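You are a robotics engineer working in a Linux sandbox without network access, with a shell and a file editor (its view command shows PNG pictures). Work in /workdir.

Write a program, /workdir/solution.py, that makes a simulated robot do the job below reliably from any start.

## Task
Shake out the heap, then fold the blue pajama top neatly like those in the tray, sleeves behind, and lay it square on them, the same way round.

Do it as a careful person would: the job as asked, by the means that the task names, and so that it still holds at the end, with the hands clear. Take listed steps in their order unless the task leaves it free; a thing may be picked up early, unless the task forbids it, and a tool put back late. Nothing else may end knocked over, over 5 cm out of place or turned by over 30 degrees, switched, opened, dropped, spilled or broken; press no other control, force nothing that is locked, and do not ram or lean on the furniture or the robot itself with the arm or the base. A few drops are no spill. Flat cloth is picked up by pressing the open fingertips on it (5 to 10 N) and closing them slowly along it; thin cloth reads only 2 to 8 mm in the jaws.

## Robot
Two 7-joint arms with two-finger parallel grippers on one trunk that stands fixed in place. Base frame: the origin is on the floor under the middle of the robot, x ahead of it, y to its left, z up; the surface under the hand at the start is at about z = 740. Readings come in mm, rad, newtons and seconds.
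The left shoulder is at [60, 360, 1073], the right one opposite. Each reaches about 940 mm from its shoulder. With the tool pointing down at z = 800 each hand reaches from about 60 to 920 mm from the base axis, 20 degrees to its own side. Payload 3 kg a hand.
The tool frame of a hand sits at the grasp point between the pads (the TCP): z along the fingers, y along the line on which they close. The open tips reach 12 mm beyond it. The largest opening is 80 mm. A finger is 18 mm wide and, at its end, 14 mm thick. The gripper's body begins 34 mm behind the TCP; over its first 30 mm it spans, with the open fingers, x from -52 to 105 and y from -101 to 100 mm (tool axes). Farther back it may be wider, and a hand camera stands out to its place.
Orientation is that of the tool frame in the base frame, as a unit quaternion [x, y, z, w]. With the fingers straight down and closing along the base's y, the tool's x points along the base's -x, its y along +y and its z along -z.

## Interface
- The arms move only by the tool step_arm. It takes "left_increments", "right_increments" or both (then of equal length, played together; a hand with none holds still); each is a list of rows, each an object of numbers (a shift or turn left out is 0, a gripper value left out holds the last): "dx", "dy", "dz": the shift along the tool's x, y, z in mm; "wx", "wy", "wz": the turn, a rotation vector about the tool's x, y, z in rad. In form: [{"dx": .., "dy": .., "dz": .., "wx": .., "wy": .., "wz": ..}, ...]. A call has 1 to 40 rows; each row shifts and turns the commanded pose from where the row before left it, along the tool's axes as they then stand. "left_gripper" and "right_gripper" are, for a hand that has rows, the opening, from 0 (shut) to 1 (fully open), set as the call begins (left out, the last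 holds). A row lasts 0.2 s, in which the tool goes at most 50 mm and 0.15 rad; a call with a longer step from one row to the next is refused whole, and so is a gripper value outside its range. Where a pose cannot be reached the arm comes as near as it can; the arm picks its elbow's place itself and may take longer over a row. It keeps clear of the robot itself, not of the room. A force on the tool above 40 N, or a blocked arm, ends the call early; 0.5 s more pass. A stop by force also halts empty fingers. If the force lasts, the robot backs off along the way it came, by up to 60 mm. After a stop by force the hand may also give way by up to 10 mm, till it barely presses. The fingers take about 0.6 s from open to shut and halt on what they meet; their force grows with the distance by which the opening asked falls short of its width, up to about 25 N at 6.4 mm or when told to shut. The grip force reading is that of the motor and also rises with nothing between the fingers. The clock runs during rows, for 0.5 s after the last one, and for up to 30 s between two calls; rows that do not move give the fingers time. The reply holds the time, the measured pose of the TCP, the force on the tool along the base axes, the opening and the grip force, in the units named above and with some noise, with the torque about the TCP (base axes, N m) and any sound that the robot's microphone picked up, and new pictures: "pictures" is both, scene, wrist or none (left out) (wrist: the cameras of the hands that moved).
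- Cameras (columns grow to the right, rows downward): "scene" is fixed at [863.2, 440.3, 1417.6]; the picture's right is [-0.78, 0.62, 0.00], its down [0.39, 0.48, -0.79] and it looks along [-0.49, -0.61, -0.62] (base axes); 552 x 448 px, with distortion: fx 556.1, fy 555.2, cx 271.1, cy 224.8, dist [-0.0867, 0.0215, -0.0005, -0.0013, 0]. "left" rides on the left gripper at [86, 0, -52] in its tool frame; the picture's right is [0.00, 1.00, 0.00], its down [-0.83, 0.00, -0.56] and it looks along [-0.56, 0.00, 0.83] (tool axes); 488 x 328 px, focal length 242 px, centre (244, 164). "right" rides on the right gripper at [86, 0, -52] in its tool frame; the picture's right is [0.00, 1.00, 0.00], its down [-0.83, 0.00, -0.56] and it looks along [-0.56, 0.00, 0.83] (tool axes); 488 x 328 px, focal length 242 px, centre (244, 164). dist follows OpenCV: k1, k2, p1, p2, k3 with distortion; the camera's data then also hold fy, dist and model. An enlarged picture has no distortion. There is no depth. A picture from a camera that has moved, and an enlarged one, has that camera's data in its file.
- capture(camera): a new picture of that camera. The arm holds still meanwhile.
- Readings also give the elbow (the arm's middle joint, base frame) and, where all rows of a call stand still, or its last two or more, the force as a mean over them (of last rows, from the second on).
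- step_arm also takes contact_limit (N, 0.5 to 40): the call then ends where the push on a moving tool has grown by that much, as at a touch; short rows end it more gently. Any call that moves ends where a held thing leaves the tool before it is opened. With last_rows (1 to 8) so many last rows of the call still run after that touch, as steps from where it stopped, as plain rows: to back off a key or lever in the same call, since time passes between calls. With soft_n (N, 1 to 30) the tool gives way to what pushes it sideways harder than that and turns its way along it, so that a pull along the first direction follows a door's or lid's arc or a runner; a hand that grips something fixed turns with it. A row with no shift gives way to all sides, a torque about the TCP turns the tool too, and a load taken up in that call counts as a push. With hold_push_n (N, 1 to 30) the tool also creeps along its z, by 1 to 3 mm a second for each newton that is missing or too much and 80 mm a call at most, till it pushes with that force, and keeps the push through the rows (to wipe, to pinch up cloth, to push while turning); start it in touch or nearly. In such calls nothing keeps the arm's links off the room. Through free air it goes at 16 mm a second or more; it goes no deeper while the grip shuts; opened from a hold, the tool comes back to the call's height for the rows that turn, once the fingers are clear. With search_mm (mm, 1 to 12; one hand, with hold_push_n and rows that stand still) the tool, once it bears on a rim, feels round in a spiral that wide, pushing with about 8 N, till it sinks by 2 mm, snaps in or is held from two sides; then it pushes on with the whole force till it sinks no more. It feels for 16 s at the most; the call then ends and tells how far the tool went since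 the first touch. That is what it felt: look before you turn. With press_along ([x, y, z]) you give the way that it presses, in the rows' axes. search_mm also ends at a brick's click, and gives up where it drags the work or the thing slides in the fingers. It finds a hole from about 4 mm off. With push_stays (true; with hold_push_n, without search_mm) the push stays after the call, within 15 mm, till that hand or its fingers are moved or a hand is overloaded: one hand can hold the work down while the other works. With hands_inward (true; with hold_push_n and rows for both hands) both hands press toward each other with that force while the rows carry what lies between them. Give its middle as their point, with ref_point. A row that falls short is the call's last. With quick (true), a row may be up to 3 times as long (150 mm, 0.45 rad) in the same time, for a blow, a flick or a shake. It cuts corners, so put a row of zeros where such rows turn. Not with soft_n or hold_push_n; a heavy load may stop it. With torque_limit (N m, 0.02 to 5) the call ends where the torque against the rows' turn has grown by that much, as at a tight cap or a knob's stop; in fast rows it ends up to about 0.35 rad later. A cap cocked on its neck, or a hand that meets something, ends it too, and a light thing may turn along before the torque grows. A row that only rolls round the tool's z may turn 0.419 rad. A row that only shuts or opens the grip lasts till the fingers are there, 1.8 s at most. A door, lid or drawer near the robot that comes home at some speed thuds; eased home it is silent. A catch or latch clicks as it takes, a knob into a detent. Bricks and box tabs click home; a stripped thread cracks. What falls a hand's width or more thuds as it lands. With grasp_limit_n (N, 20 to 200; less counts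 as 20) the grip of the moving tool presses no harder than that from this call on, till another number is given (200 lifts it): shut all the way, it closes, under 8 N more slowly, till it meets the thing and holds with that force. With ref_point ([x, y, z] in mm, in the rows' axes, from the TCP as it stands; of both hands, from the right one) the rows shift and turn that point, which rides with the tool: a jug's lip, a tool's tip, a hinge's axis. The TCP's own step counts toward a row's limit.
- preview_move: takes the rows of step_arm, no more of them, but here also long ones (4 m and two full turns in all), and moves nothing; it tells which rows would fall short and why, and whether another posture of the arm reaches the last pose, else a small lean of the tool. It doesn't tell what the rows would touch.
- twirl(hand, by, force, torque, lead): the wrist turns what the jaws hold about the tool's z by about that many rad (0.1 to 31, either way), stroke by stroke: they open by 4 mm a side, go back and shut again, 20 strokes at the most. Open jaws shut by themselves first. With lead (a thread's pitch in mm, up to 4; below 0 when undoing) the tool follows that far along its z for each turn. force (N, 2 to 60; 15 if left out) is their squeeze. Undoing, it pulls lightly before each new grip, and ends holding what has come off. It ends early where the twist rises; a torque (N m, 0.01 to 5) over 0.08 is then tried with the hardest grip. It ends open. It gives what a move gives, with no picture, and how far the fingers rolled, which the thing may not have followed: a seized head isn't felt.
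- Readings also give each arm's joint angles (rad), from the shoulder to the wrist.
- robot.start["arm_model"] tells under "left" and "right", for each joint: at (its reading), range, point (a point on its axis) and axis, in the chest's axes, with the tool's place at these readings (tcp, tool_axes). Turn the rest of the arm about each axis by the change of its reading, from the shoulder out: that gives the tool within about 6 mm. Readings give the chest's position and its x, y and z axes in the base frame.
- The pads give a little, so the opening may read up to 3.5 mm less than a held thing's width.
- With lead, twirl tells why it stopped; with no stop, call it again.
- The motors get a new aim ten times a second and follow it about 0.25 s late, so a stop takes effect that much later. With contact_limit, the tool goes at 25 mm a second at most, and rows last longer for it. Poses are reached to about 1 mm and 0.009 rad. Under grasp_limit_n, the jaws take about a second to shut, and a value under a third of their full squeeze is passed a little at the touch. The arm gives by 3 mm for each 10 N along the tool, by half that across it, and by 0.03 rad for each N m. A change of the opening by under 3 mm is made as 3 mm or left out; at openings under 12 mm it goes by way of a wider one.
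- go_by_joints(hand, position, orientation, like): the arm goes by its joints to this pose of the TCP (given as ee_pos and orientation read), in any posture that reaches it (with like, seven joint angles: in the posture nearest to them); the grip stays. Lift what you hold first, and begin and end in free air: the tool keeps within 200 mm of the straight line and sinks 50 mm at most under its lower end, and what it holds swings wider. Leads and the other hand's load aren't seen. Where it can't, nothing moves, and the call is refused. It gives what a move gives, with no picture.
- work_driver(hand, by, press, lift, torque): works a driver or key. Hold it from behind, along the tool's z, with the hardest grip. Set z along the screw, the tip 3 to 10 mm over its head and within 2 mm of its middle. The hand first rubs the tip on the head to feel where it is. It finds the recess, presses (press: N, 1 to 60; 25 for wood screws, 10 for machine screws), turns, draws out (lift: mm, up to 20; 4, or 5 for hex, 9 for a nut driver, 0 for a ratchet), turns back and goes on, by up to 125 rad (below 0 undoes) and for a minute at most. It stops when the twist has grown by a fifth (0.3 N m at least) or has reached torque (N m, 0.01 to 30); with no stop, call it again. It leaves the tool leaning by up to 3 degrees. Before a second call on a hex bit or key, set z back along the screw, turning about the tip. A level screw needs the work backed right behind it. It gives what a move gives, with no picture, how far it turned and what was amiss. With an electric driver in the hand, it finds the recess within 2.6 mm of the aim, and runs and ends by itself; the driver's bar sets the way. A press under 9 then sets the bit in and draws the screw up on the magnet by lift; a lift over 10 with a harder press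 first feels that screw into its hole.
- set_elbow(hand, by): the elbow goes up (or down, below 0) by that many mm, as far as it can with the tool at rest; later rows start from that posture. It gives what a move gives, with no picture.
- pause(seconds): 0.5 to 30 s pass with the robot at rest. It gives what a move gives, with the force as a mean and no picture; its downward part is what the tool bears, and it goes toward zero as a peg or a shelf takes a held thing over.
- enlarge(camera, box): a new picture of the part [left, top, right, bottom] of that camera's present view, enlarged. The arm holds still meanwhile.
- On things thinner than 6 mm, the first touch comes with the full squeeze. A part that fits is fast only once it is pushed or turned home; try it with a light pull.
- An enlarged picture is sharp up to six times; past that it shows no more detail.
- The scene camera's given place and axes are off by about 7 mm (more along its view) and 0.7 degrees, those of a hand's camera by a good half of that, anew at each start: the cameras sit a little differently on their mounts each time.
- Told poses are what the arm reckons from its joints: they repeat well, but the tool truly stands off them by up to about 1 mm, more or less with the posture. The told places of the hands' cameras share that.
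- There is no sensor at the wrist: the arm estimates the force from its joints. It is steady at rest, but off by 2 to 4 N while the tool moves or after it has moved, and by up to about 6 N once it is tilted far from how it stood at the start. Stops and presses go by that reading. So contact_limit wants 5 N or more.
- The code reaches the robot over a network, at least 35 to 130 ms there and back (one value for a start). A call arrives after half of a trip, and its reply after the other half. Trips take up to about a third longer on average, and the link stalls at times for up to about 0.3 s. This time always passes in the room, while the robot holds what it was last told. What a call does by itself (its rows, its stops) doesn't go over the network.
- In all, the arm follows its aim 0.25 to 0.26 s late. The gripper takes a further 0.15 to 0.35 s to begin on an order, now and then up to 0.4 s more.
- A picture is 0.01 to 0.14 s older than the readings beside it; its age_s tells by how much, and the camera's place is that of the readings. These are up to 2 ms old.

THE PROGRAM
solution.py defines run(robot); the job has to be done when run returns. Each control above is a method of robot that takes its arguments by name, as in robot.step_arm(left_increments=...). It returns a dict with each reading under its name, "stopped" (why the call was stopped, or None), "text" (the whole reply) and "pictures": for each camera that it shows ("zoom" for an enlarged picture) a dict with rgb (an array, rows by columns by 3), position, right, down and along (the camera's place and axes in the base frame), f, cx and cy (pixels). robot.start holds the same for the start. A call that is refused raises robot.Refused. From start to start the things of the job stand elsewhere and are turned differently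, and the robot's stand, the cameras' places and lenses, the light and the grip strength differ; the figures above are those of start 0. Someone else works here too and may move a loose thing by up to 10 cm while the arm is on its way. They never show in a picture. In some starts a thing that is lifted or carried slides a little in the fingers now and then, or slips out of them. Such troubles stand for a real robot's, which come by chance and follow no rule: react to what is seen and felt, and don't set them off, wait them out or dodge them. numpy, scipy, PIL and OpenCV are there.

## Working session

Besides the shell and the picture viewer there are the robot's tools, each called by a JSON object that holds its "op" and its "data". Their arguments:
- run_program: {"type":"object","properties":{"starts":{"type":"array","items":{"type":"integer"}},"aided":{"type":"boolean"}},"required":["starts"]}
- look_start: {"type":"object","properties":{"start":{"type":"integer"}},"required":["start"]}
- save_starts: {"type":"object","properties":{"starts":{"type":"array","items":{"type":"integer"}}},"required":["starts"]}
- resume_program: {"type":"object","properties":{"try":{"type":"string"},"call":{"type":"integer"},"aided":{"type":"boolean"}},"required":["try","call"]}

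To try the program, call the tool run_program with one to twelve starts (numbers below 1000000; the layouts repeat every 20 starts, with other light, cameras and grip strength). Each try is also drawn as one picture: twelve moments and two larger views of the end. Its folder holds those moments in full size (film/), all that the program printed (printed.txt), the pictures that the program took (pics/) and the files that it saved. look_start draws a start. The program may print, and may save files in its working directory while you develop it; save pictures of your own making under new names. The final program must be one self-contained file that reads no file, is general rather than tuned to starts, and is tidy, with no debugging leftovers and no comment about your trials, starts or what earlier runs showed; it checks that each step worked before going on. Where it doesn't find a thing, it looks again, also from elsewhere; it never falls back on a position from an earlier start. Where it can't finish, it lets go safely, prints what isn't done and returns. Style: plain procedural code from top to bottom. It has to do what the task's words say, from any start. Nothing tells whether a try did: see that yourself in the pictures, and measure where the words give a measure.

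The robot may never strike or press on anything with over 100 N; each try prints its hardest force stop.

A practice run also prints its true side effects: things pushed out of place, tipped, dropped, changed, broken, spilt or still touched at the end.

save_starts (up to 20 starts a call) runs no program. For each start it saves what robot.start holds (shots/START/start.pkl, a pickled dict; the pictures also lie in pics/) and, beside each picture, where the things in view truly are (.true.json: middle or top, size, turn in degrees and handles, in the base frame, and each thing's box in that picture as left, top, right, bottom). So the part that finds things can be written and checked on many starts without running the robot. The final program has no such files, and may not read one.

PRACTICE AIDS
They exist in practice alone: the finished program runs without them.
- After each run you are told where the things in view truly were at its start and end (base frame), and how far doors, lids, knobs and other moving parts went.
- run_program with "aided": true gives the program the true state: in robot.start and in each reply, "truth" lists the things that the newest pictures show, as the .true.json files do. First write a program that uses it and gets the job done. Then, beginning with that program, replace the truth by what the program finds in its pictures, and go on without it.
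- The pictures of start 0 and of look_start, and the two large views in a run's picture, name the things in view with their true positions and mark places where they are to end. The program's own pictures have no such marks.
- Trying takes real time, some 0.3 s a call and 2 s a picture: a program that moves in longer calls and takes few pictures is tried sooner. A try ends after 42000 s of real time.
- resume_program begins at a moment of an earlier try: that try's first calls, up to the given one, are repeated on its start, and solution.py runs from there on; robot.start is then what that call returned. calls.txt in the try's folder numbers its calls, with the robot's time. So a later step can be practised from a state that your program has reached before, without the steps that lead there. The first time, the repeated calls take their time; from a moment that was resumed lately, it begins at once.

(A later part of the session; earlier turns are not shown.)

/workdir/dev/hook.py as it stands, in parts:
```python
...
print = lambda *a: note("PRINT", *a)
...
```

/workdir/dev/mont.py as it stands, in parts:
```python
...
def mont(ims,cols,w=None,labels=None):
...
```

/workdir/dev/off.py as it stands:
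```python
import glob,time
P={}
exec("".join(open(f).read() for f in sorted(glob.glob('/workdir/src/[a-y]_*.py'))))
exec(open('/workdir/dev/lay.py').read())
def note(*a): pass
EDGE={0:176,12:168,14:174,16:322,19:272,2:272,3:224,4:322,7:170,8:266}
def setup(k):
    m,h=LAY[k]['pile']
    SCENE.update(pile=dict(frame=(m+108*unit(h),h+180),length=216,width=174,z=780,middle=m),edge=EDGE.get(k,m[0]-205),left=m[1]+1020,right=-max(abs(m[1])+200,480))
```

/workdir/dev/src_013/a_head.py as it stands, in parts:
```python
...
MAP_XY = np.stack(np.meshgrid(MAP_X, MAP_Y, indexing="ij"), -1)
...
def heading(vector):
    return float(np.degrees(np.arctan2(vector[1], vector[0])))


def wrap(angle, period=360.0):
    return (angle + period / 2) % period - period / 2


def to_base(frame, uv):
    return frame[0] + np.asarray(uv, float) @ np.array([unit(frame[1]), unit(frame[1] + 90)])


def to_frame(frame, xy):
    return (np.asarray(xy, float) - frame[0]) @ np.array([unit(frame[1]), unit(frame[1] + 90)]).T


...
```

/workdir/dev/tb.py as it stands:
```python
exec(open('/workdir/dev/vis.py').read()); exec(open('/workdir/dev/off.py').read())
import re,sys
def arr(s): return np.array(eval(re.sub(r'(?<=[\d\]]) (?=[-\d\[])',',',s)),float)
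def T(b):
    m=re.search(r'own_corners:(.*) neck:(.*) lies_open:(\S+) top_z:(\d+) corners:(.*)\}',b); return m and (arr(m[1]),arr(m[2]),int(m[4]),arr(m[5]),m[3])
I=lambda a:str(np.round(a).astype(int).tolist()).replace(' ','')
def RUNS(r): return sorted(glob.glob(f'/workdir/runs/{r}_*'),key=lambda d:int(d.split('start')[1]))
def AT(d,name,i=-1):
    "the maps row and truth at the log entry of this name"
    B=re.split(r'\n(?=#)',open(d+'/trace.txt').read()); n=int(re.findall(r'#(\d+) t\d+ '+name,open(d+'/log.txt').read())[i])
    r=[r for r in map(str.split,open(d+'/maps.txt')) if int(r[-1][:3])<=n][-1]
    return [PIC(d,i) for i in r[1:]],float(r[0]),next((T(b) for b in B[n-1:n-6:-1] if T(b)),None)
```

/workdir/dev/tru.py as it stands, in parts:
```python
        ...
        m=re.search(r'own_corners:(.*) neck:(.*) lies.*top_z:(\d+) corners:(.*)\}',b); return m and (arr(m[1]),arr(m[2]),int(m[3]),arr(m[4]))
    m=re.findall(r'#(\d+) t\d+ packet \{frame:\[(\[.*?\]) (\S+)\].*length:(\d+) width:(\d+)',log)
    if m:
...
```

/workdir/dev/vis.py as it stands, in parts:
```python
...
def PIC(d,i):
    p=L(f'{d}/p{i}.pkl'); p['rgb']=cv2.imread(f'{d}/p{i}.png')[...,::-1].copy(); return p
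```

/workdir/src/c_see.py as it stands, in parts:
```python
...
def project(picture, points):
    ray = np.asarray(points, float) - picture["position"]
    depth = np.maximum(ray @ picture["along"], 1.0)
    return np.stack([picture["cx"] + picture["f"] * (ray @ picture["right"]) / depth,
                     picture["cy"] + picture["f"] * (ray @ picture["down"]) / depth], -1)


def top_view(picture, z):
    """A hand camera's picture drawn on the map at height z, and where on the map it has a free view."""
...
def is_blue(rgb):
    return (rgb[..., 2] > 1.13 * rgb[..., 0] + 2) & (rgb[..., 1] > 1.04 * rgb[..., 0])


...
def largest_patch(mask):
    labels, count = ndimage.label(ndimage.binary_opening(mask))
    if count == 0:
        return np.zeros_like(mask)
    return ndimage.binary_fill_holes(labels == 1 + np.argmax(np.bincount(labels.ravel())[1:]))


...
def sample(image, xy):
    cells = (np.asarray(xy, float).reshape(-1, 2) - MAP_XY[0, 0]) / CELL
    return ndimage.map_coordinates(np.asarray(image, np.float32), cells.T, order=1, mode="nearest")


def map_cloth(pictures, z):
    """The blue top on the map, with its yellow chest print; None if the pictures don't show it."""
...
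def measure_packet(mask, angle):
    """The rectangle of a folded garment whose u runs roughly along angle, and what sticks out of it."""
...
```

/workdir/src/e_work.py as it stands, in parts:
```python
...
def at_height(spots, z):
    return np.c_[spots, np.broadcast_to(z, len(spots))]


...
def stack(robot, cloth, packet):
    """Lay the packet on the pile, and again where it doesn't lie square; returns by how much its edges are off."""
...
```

View /tmp/m.png

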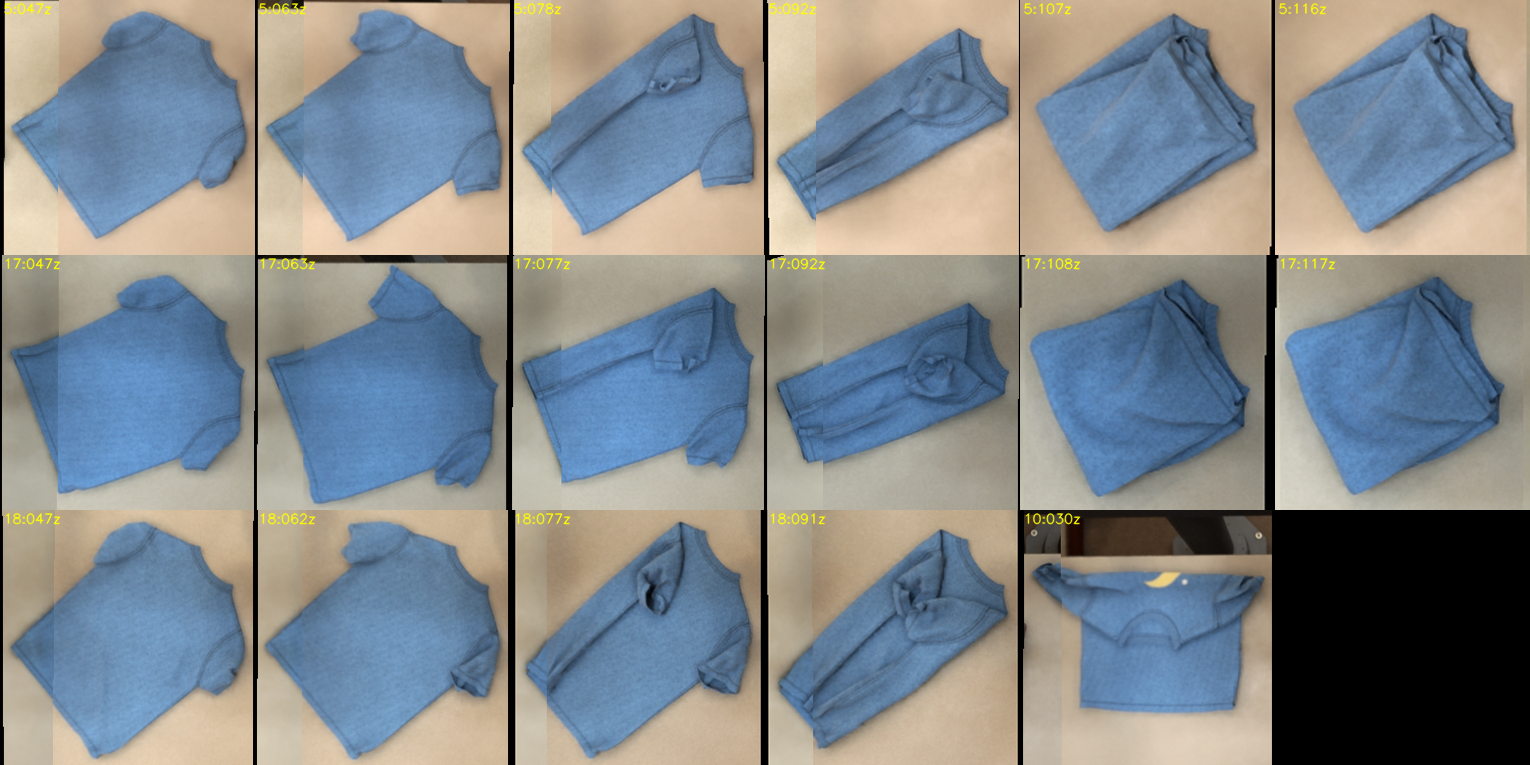

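```bash
cd /workdir/runs && cat > ../dev/calls.py <<'EOF'
import re,sys
B=re.split(r'\n(?=#)',open(f'/workdir/runs/{sys.argv[1]}/trace.txt').read())
for b in B[int(sys.argv[2])-1:int(sys.argv[3])]:
    h=b.split('\n')[0]
    if 'capture' in h or 'enlarge' in h: continue
    h=re.sub(r' r\d+ |step_arm |pictures:none ?|stop=None|_gripper|hold_|_n',lambda m:' '*m[0].startswith(' r'),h)
    print(h[:110],*['|%s %s F%s g%s/%s'%(m[0],','.join('%.0f'%v for v in eval(m[1])),m[2] if len(sys.argv)>4 else m[2].split()[-1][:-1],m[3],m[4])+(' q'+m[5].replace(' ','') if len(sys.argv)>4 else '') for m in re.findall(r'^\s+([lr]) (\[.*?\]) F(\[.*?\]) gap (\S+) (\S+) q(\[.*?\])',b,re.M)],*[x[:90] for x in re.findall(r'! (.*)',b) if 'as far as the arm' not in x])
EOF
python3 ../dev/calls.py 014_start10 34 43; echo; python3 ../dev/calls.py 014_start13 54 60; echo;  python3 ../dev/calls.py 014_start18 98 104; echo; python3 ../dev/calls.py 014_start9 54 60
```

```text
#35 t56.0 5 {}  |l 559,168,759 F0.70 g32.6/0.2 |r 558,-97,759 F0.50 g31.6/0.0
#36 t57.0 2 {push:7 left:0.40 right:0.40}  |l 560,167,756 F4 g32.3/0.1 |r 558,-97,756 F8 g31.6/0.0
#37 t62.7 1 {push:7 left:0 right:0}  |l 560,166,755 F7 g4.8/6.7 |r 558,-96,756 F8 g0.0/21.4
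#38 t64.0 1 {right:0.15}  |l 560,167,755 F7 g4.8/6.6 |r 557,-99,775 F-1.00 g11.9/0.0
#39 t65.3 1 {right:0.62}  |l 560,166,755 F7 g4.8/6.3 |r 557,-99,775 F-1.00 g50.0/0.1
#40 t66.3 2 {push:10 right:0.62}  |l 560,166,755 F7 g4.8/6.4 |r 556,-98,766 F-0.70 g50.0/0.0
#41 t68.0 1 {push:10 right:0}  |l 560,167,755 F8 g4.8/5.8 |r 555,-98,763 F-0.60 g0.0/21.0
#42 t69.3 1 {right:0.15}  |l 560,166,755 F7 g4.8/6.4 |r 558,-98,779 F-0.10 g11.9/0.1
#43 t70.8 1 {right:0.85}  |l 560,166,755 F7 g4.8/6.7 |r 559,-98,779 F0.10 g68.3/0.1

#54 t84.5 1 {push:7 left:0 right:0}  |l 540,308,755 F7 g0.0/33.6 |r 355,185,756 F7 g5.0/8.9
#55 t85.8 1 {left:0.15}  |l 538,309,776 F-0.90 g12.1/0.1 |r 355,186,756 F7 g5.0/8.7
#56 t86.9 1 {left:0.57}  |l 538,309,776 F-0.40 g45.9/0.0 |r 355,185,756 F7 g5.0/8.6
#57 t87.9 2 {push:10 left:0.57}  |l 537,308,768 F0.70 g45.9/0.2 |r 355,186,756 F8 g5.0/8.8
#58 t89.8 1 {push:10 left:0}  |l 537,308,765 F0.50 g0.0/33.7 |r 355,185,756 F7 g5.0/8.5
#59 t91.0 1 {left:0.15}  |l 540,308,778 F-0.10 g12.1/0.1 |r 355,185,756 F7 g5.0/8.5
#60 t92.4 1 {left:0.80}  |l 540,308,778 F-0.20 g63.9/0.0 |r 355,185,756 F7 g5.0/8.6

#98 t158.7 1 {push:7 left:0 right:0}  |l 689,19,757 F10 g2.0/11.9 |r 577,-69,756 F6 g0.0/0.8
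#99 t159.9 1 {right:0.15}  |l 689,19,757 F10 g2.0/11.4 |r 575,-71,775 F-0.50 g12.0/0.0
#100 t161.3 1 {right:0.57}  |l 689,19,757 F10 g2.0/12.2 |r 575,-71,775 F-0.50 g46.0/0.1
#101 t162.2 2 {push:10 right:0.57}  |l 689,19,757 F10 g2.0/11.6 |r 577,-70,767 F0.40 g46.0/0.1
#102 t163.4 1 {push:10 right:0}  |l 689,19,757 F10 g2.0/12.3 |r 576,-70,767 F0.50 g0.0/23.5
#103 t164.6 1 {right:0.15}  |l 689,19,757 F9 g2.0/12.3 |r 574,-71,778 F1.00 g12.0/0.0
#104 t166.0 1 {right:0.80}  |l 689,19,757 F9 g2.0/12.1 |r 575,-70,778 F1.10 g64.0/0.0

#54 t93.0 1 {push:7 left:0 right:0}  |l 495,280,755 F5 g0.0/1.4 |r 295,130,755 F6 g4.6/7.3
#55 t94.3 1 {left:0.15}  |l 494,281,775 F-1.10 g12.0/0.0 |r 295,130,755 F8 g4.6/7.6
#56 t95.4 1 {left:0.57}  |l 494,281,775 F-1.10 g46.1/0.1 |r 295,130,755 F8 g4.6/7.7
#57 t96.4 2 {push:10 left:0.57}  |l 494,280,768 F-0.60 g46.1/0.0 |r 295,130,755 F8 g4.6/7.4
#58 t97.5 1 {push:10 left:0}  |l 494,281,765 F-0.40 g0.0/25.8 |r 295,130,755 F8 g4.6/7.4
#59 t98.8 1 {left:0.15}  |l 495,279,778 F-0.30 g12.0/0.0 |r 295,130,755 F8 g4.6/7.8
#60 t100.3 1 {left:0.80}  |l 494,279,779 F-0.30 g64.0/0.1 |r 295,130,755 F8 g4.6/7.4
```

```bash
cd /workdir/runs && cat > ../dev/pin.py <<'EOF'
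exec(open('/workdir/dev/tb.py').read()); import kin
ims=[];labs=[];tab={}
for run in sys.argv[1:]:
  for d in RUNS(run):
    B=re.split(r'\n(?=#)',open(d+'/trace.txt').read()); n=0; lift='lift:' in open(d+'/log.txt').read() and 'lift:0' not in open(d+'/log.txt').read()
    for i,b in enumerate(B):
        if re.search(r'hold_push_n:.* right_gripper:0\}',b) and 'left_gripper:0 ' in b:
            R=re.findall(r'^\s+([lr]) (\[.*?\]) F(\[.*?\]) gap (\S+) (\S+)',b,re.M); op=float(re.findall(r'gap (\S+)',B[i-1])[0])
            name=(['heap','hem']+['sh']*lift+['s1','s2','hf','pk']+['x']*9)[n]; n+=1
            for m in R:
                j=max(j for j in range(i) if 'capture' in B[j] and 'camera:'+m[0] in B[j]); p=PIC(d,'%03d%s'%(j+1,m[0])); pos=np.array(eval(m[1])); ax=np.array(p['right'])[:2]; ax/=np.linalg.norm(ax)
                rgb,seen=top_view(p,744); t=np.arange(-50,51); bl=sample(is_blue(rgb),pos[:2]+np.outer(t,ax))>.5; cr=sample(is_blue(rgb),pos[:2]+np.outer(t,[-ax[1],ax[0]]))>.5
                E=lambda bl:min(np.argmin(np.r_[bl[50:],0]),np.argmin(np.r_[bl[50::-1],0])); gap=float(m[3])
                tab.setdefault(name,[]).append((E(bl),gap))
                if gap<1.5:
                    im=p['rgb'][...,::-1].copy()
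                    for s in (1,-1):
                        q=project(p,at_height(pos[:2]+np.array([[op/2,-9],[op/2+14,-9],[op/2+14,9],[op/2,9]])*s@[ax,[-ax[1],ax[0]]],744)); cv2.polylines(im,[q.astype(np.int32)],True,(0,0,255))
                    c=project(p,np.r_[pos[:2],744]).astype(int); im=np.pad(im,((90,90),(90,90),(0,0))); ims.append(im[c[1]:c[1]+180,c[0]:c[0]+180]); labs.append('%s %s g%s roll%.1f'%(d[-11:].replace('start',''),name,gap,np.degrees(p['right'][2])))
for k,v in tab.items(): print(k,' '.join('%d:%.0f'%x for x in sorted(v)))
if ims: cv2.imwrite('/tmp/m.png',mont(ims,6,250,labs))
EOF
python3 ../dev/pin.py 013 014
```

```text
heap 15:4 15:5 16:4 17:5 17:5 18:5 18:5 18:5 19:6 20:5 20:5 22:4 22:4 22:5 22:5 23:5 24:5 24:5 25:4 25:4 25:5 25:5 26:5 26:5 26:5 28:4 28:5 28:6 29:5 30:4 30:5 30:5 30:5 30:6 30:6 31:5 31:6 32:5 32:6 33:5 33:5 34:5 34:6 42:7
hem 15:4 15:5 16:3 16:5 17:2 17:3 18:2 18:3 18:4 18:5 19:2 19:2 19:2 19:2 19:2 19:5 20:5 20:5 21:2 21:2 21:2 21:4 21:4 21:4 22:2 22:2 22:4 22:4 23:2 23:2 23:3 23:3 23:5 23:5 25:5 26:4 26:5 28:2 29:2 29:5 33:2 34:3 36:0 38:2
s1 7:2 8:2 8:3 8:3 10:2 10:3 11:2 11:3 11:3 12:3 12:3 13:2 13:3 13:3 13:4 14:2 14:2 14:2 14:2 14:2 14:3 15:3 15:4 16:2 16:3 16:3 16:3 16:4 17:3 17:3 17:4 18:2 18:3 19:2 19:4 20:4
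s2 3:3 7:3 8:4 9:3 9:3 10:2 10:3 10:3 10:3 10:4 10:4 11:2 11:3 11:3 11:3 12:2 12:3 12:3 12:3 12:3 12:4 12:4 13:2 13:3 13:3 13:3 13:4 14:2 14:3 14:4 15:4 16:2 17:4 21:2 24:3 28:3
hf 0:2 0:2 2:2 6:2 8:2 9:0 10:4 11:3 12:2 12:2 12:4 12:4 13:2 13:3 13:4 14:4 14:4 14:5 15:4 15:4 16:2 16:3 16:3 16:3 16:4 17:2 17:2 18:2 18:3 18:3 18:3 19:0 19:3 20:3 21:2 24:2
pk 0:6 0:7 0:7 2:7 2:7 8:6 8:6 8:8 11:7 12:6 12:8 13:5 13:6 13:6 13:7 13:8 14:6 14:7 15:5 15:7 15:7 16:5 16:6 16:6 16:7 16:8 17:6 17:7 18:6 20:6 20:7 22:8 23:8 27:8
sh 7:3 7:5 8:0 8:3 10:2 12:5 13:0 13:3 14:3 14:5 15:0 15:3 16:3 17:3
```

View /tmp/m.png

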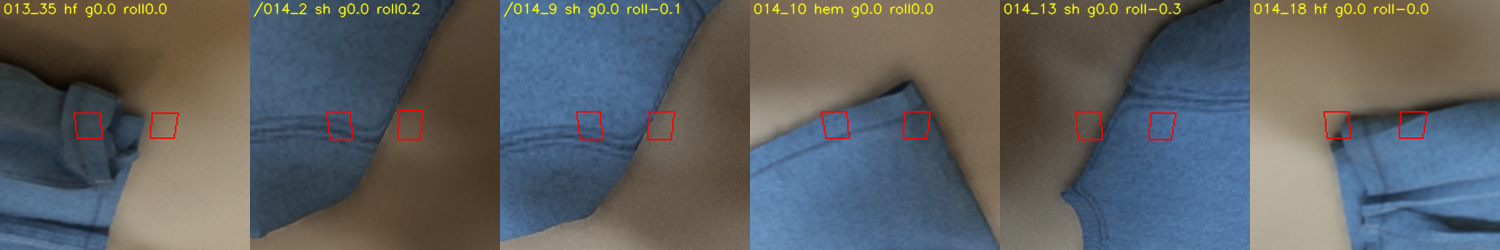

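```bash
cd /workdir/runs && cat > ../dev/st.py <<'EOF'
# stereo height map of the final state in the true pile frame
exec(open('/workdir/dev/tb.py').read()); ims=[];labs=[]
def grid_view(p,XY,z):
    q=project(p,np.dstack([XY,np.broadcast_to(z,XY.shape[:2])])).astype(np.float32); return cv2.remap(p['rgb'],q[...,0],q[...,1],cv2.INTER_LINEAR).astype(np.float32)
G=lambda a,s:cv2.GaussianBlur(a,(0,0),s)
for d in RUNS(sys.argv[1]):
    m=re.search(r'shots a (.*)',open(d+'/log.txt').read()); k=int(d.split('start')[1])
    if not m or (len(sys.argv)>3 and str(k) not in sys.argv[3].split(',')): continue
    ps=[PIC(d,i) for i in m[1].split()]; mm,h=LAY[k%20]['pile']; f=(mm,h+180)
    UV=np.stack(np.meshgrid(np.arange(-150,150.),np.arange(-150,150.),indexing='ij'),-1); XY=to_base(f,UV); Z=np.arange(770,850,1.5); C=[]
    for z in Z:
        a,b=[(lambda g:G(g,.7)-G(g,3))(np.log(grid_view(p,XY,z).sum(-1)+20)) for p in ps[:2]]
        C.append(G(G(a*b,3)/np.sqrt(G(a*a,3)*G(b*b,3)+1e-12),3))
    H=G(ndimage.median_filter(Z[np.argmax(C,0)],7),2)-787; im=grid_view(ps[0],XY,H+787); mask=largest_patch(is_blue(im)); inner=ndimage.binary_erosion(mask,iterations=15)
    sl=np.degrees(np.arctan(np.hypot(*np.gradient(G(H,3))))); u,v=UV[mask].T
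    print(k,'H5/50/95',I(np.percentile(H[inner],[5,50,95])),'sd%.1f'%H[inner].std(),'steep%.2f'%(sl[inner]>25).mean(),'box',I([-u.min()-114.5,u.max()-114.5,-v.min()-94.5,v.max()-94.5]),'size',I([np.ptp(u),np.ptp(v)]),'fill%.2f'%(mask.sum()/np.ptp(u)/np.ptp(v)))
    hm=cv2.applyColorMap(np.clip(H*5,0,255).astype(np.uint8),cv2.COLORMAP_JET)*mask[...,None].astype(np.uint8); im=np.clip(im[...,::-1]*1.3,0,255).astype(np.uint8).copy()
    for x in (im,hm): cv2.rectangle(x,(150-94,150-114),(150+94,150+114),(255,255,255))
    o=ps[2]['rgb'][...,::-1]; o=cv2.resize(o,(300,int(300*o.shape[0]/o.shape[1])),interpolation=cv2.INTER_AREA)[:300]
    ims+=[im,hm,np.clip(o*1.3,0,255).astype(np.uint8)][:int(sys.argv[2])]; labs+=[str(k),'',''][:int(sys.argv[2])]
n=int(sys.argv[2]); cv2.imwrite('/tmp/m.png',mont(ims,6 if n!=2 else 8,250 if n!=2 else 190,labs))
EOF
python3 ../dev/st.py 014 3 0,3,6,11,14,17
```

```text
0 H5/50/95 [9,27,33] sd7.1 steep0.26 box [8,14,14,-4] size [251,200] fill0.81
3 H5/50/95 [8,24,34] sd8.0 steep0.35 box [-14,8,6,22] size [224,217] fill0.83
6 H5/50/95 [18,31,40] sd7.4 steep0.40 box [12,-12,10,18] size [229,218] fill0.77
11 H5/50/95 [5,22,30] sd7.7 steep0.26 box [-10,10,16,-8] size [229,197] fill0.85
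14 H5/50/95 [10,29,38] sd8.1 steep0.35 box [12,10,14,0] size [251,203] fill0.83
17 H5/50/95 [8,27,46] sd10.6 steep0.44 box [-20,8,28,-8] size [216,209] fill0.82
```

View /tmp/m.png

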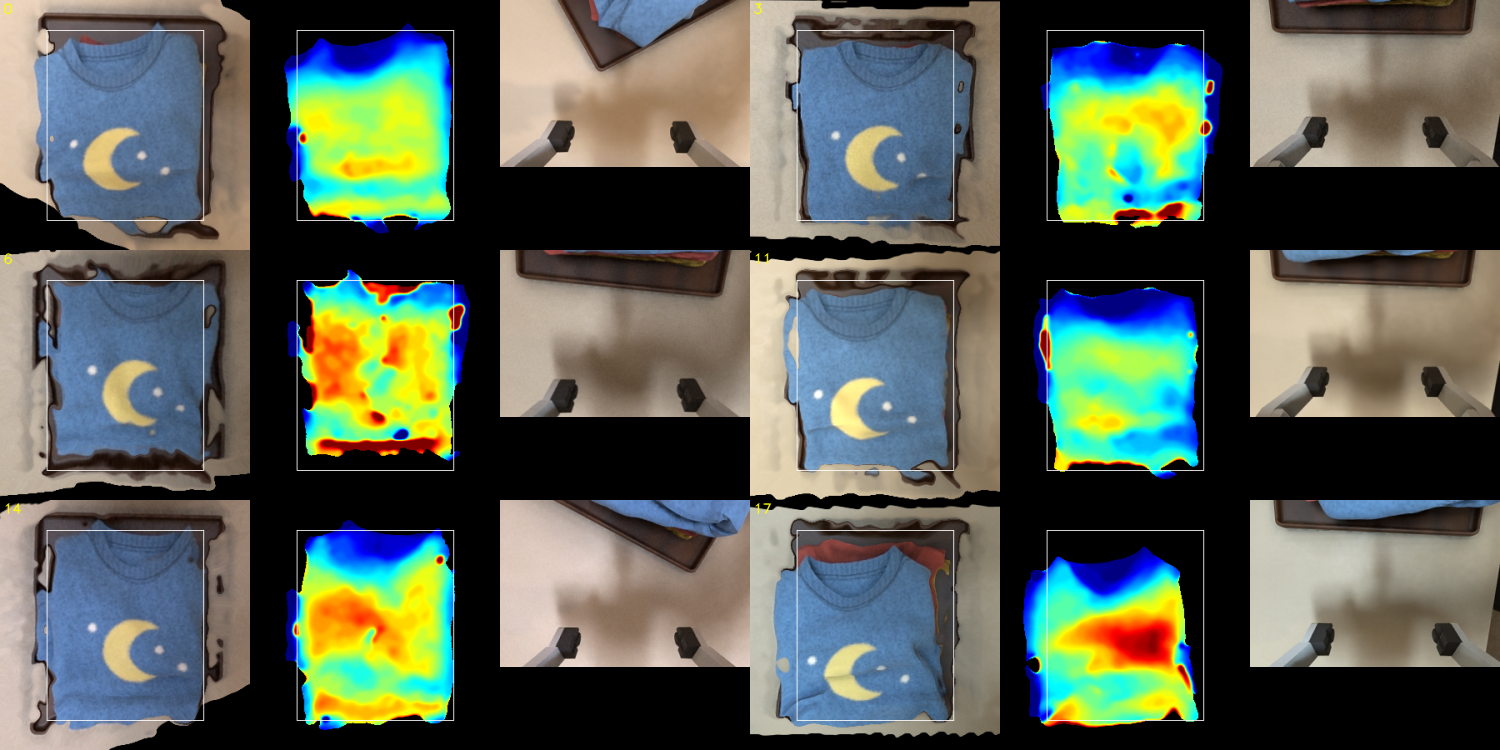

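```bash
cd /workdir/runs && cat > ../dev/sk.py <<'EOF'
exec(open('/workdir/dev/tb.py').read()); ims=[];labs=[]
LR=lambda b:[np.array(eval(x))[:2] for x in re.findall(r'^\s+[lr] (\[.*?\]) F',b,re.M)]
FR=lambda l,r:((l+r)/2,heading(l-r)-90)
for run in sys.argv[1:]:
  for d in RUNS(run):
    if 'final' not in open(d+'/log.txt').read(): continue
    B=re.split(r'\n(?=#)',open(d+'/trace.txt').read()); k=int(d.split('start')[1])
    w=[i for i,b in enumerate(B) if 'pictures:wrist' in b][0]; i=max(i for i in range(w) if 'hold_push' in B[i]); e=min(j for j in range(w,len(B)) if 'left_gripper:0.' in B[j])
    t0=[T(b) for b in B[:i] if T(b)][-1]; t2=[T(b) for b in B[e:] if T(b)][0]; f=FR(*LR(B[i]))
    p,z,_=AT(d,'carry',0); c=map_cloth(p,z); pk=measure_packet(c['mask'],f[1]); mm,h=LAY[k%20]['pile']; E=[]
    for j,hh in enumerate('lr'):
        n=max(n for n in range(i) if 'capture' in B[n] and 'camera:'+hh in B[n]); q=PIC(d,'%03d%s'%(n+1,hh)); rgb,seen=top_view(q,752)
        u,v=to_frame((LR(B[i])[j],f[1]),MAP_XY[is_blue(rgb)&seen]).T; v=v*(1-2*j); E+=[u[(v<0)&(v>-25)&(u<60)].max(),v[(u<0)&(u>-25)&(v<70)].max()]
    fe=FR(*LR(B[e]))
    print(k,'neck table',I(to_frame(f,t0[1][:2])),'hang',I(to_frame(FR(*LR(B[w])),T(B[w])[1][:2])[1]),'laid',I(to_frame(fe,t2[1][:2])),'| line-pk %.1f'%wrap(f[1]-pk['frame'][1]),'neck in pk',I(to_frame(pk['frame'],t0[1][:2])),'hover edge',I(E),'gap',re.findall(r'gap (\S+)',B[w]),'ends',I(to_frame((mm,h),fe[0])),'%.1f'%wrap(fe[1]-h))
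EOF
python3 ../dev/sk.py 013 014 | tr -d "'"
```

```text
21 neck table [-188,-6] hang -12 laid [188,-13] | line-pk -3.9 neck in pk [11,8] hover edge [11,21,17,21] gap [6.6, 6.6] ends [-102,-7] 2.9
24 neck table [-176,-10] hang -16 laid [191,-41] | line-pk 1.4 neck in pk [16,-14] hover edge [25,16,29,20] gap [5.8, 6.9] ends [-84,-6] 1.6
27 neck table [-194,-2] hang 5 laid [196,-2] | line-pk -0.1 neck in pk [10,-1] hover edge [13,19,13,21] gap [5.9, 7.3] ends [-92,-4] 4.2
28 neck table [-190,-22] hang -17 laid [187,-22] | line-pk -0.9 neck in pk [14,-18] hover edge [17,14,15,23] gap [6.3, 6.3] ends [-95,-1] 2.6
29 neck table [-185,13] hang -10 laid [209,-24] | line-pk 1.4 neck in pk [17,10] hover edge [20,20,15,17] gap [5.5, 5.4] ends [-90,3] 2.0
32 neck table [-189,-9] hang -22 laid [199,-23] | line-pk -0.2 neck in pk [9,-8] hover edge [15,21,12,20] gap [4.2, 6.5] ends [-92,-5] 1.1
33 neck table [-193,-20] hang -13 laid [193,-12] | line-pk -1.8 neck in pk [6,-13] hover edge [15,17,17,22] gap [6.3, 5.4] ends [-97,-8] 1.8
35 neck table [-191,-5] hang -4 laid [195,-15] | line-pk 0.1 neck in pk [7,-4] hover edge [9,20,21,24] gap [4.8, 6.5] ends [-86,-10] 2.3
37 neck table [-181,30] hang -15 laid [212,-26] | line-pk 4.0 neck in pk [18,18] hover edge [22,28,15,15] gap [4.2, 5.3] ends [-93,4] 2.2
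39 neck table [-188,-1] hang -1 laid [187,2] | line-pk 0.7 neck in pk [10,-2] hover edge [10,18,15,24] gap [5.7, 6.2] ends [-93,-2] 1.0
0 neck table [-194,3] hang -4 laid [191,17] | line-pk 0.8 neck in pk [12,2] hover edge [15,15,14,21] gap [6.2, 5.7] ends [-93,-4] 0.4
3 neck table [-197,-6] hang -14 laid [194,-24] | line-pk -1.3 neck in pk [10,-1] hover edge [7,23,11,31] gap [5.1, 5.4] ends [-98,-4] 2.8
5 neck table [-193,-6] hang -9 laid [189,1] | line-pk -0.3 neck in pk [4,-4] hover edge [10,20,14,27] gap [6.2, 5.8] ends [-92,-4] -1.0
6 neck table [-178,3] hang -21 laid [197,-23] | line-pk 3.5 neck in pk [17,-7] hover edge [20,20,18,19] gap [5.5, 5.9] ends [-82,-2] 0.9
11 neck table [-192,19] hang 16 laid [193,9] | line-pk 0.7 neck in pk [10,19] hover edge [8,27,15,28] gap [7.3, 7.0] ends [-93,-2] 3.9
14 neck table [-204,-11] hang -7 laid [199,-40] | line-pk -0.5 neck in pk [8,-9] hover edge [14,27,14,38] gap [4.6, 6.2] ends [-95,0] 4.8
17 neck table [-180,-3] hang 12 laid [163,15] | line-pk -2.6 neck in pk [15,4] hover edge [22,28,16,29] gap [7.1, 6.2] ends [-88,4] 1.0
```

```bash
cd /workdir/runs && grep -h -E "final|stray" 014_*/log.txt | sed -E 's/.*(final|stray)//; s/.*length/length/' | paste - - - ; grep -h stray 013_*/log.txt | cut -d' ' -f4,5 | paste -s; python3 ../dev/calls.py 013_start21 36 120 | grep -E "push:7 left:0 |F-?[1-9][0-9] " | cut -c1-130; grep -h scene 013_start21/log.txt; grep -h "state" 013_start21/log.txt
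```

```text
 32340 0	 19796 0	length:232 width:186 excess:8 fill:0.95} 532 off [1.83 15 5 -4]
 25256 0	 24964 0	length:234 width:178 excess:9 fill:0.97} 1000 off [2.22 10 7 -3]
 16252 0	 968 0	length:247 width:189 excess:7 fill:0.93} 128 off [9 9 13 6]
 24312 0	 24760 0	length:220 width:191 excess:6 fill:0.94} 0 off [-22 20 24 0]
 24432 0	 12028 0	length:235 width:189 excess:10 fill:0.95} 424 off [1.52 0.58 13 17]
 23820 0	 14224 0	length:230 width:171 excess:5 fill:0.95} 1692 off [-4 2.05 11 -10]
 29392 0	 23944 0	length:230 width:186 excess:8 fill:0.96} 1992 off [12 0.58 -5 16]
28728 0	25504 0	24004 296	5580 0	23556 0	23464 0	27260 0	912 0	28236 0	24568 0	29044 0	21240 0	27216 0	21528 0	29472 0	10208 0	26544 0	20068 0	29164 0	28984 0
#37 t62.2 1 {push:7 left:0 right:0}  |l 552,317,755 F6 g2.8/4.9 |r 558,48,756 F8 g2.1/25.6
#54 t92.1 1 {push:7 left:0 right:0}  |l 372,64,756 F5 g2.8/26.1 |r 599,-121,754 F8 g2.4/26.0
#68 t115.2 1 {push:7 left:0 right:0}  |l 650,300,756 F7 g3.5/20.8 |r 784,72,757 F9 g3.1/5.8
#82 t138.7 1 {push:7 left:0 right:0}  |l 733,15,757 F7 g2.4/7.7 |r 641,-88,756 F7 g3.5/26.3
#108 t172.2 1 {push:7 left:0 right:0}  |l 614,160,761 F8 g7.3/20.0 |r 496,66,761 F7 g7.3/21.2
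#8 t11 scene {pile:{frame:[[540 -203] -175] middle:[433 -211] length:215 width:173 excess:2.95 fill:0.96 top:791} right:-491 edge:228 left:686}
#13 t14 state [[560 481] -58] 28644 0 0.37 0.37 0 {1:0 -1:0}
#31 t48 state [[146 181] 0.07] 85368 0 1.00 0.89 0 {1:0.18 -1:0.55}
#48 t83 state [[406 272] -45] 133752 0 1.00 0.93 1.00 {1:0.52 -1:0.20}
```

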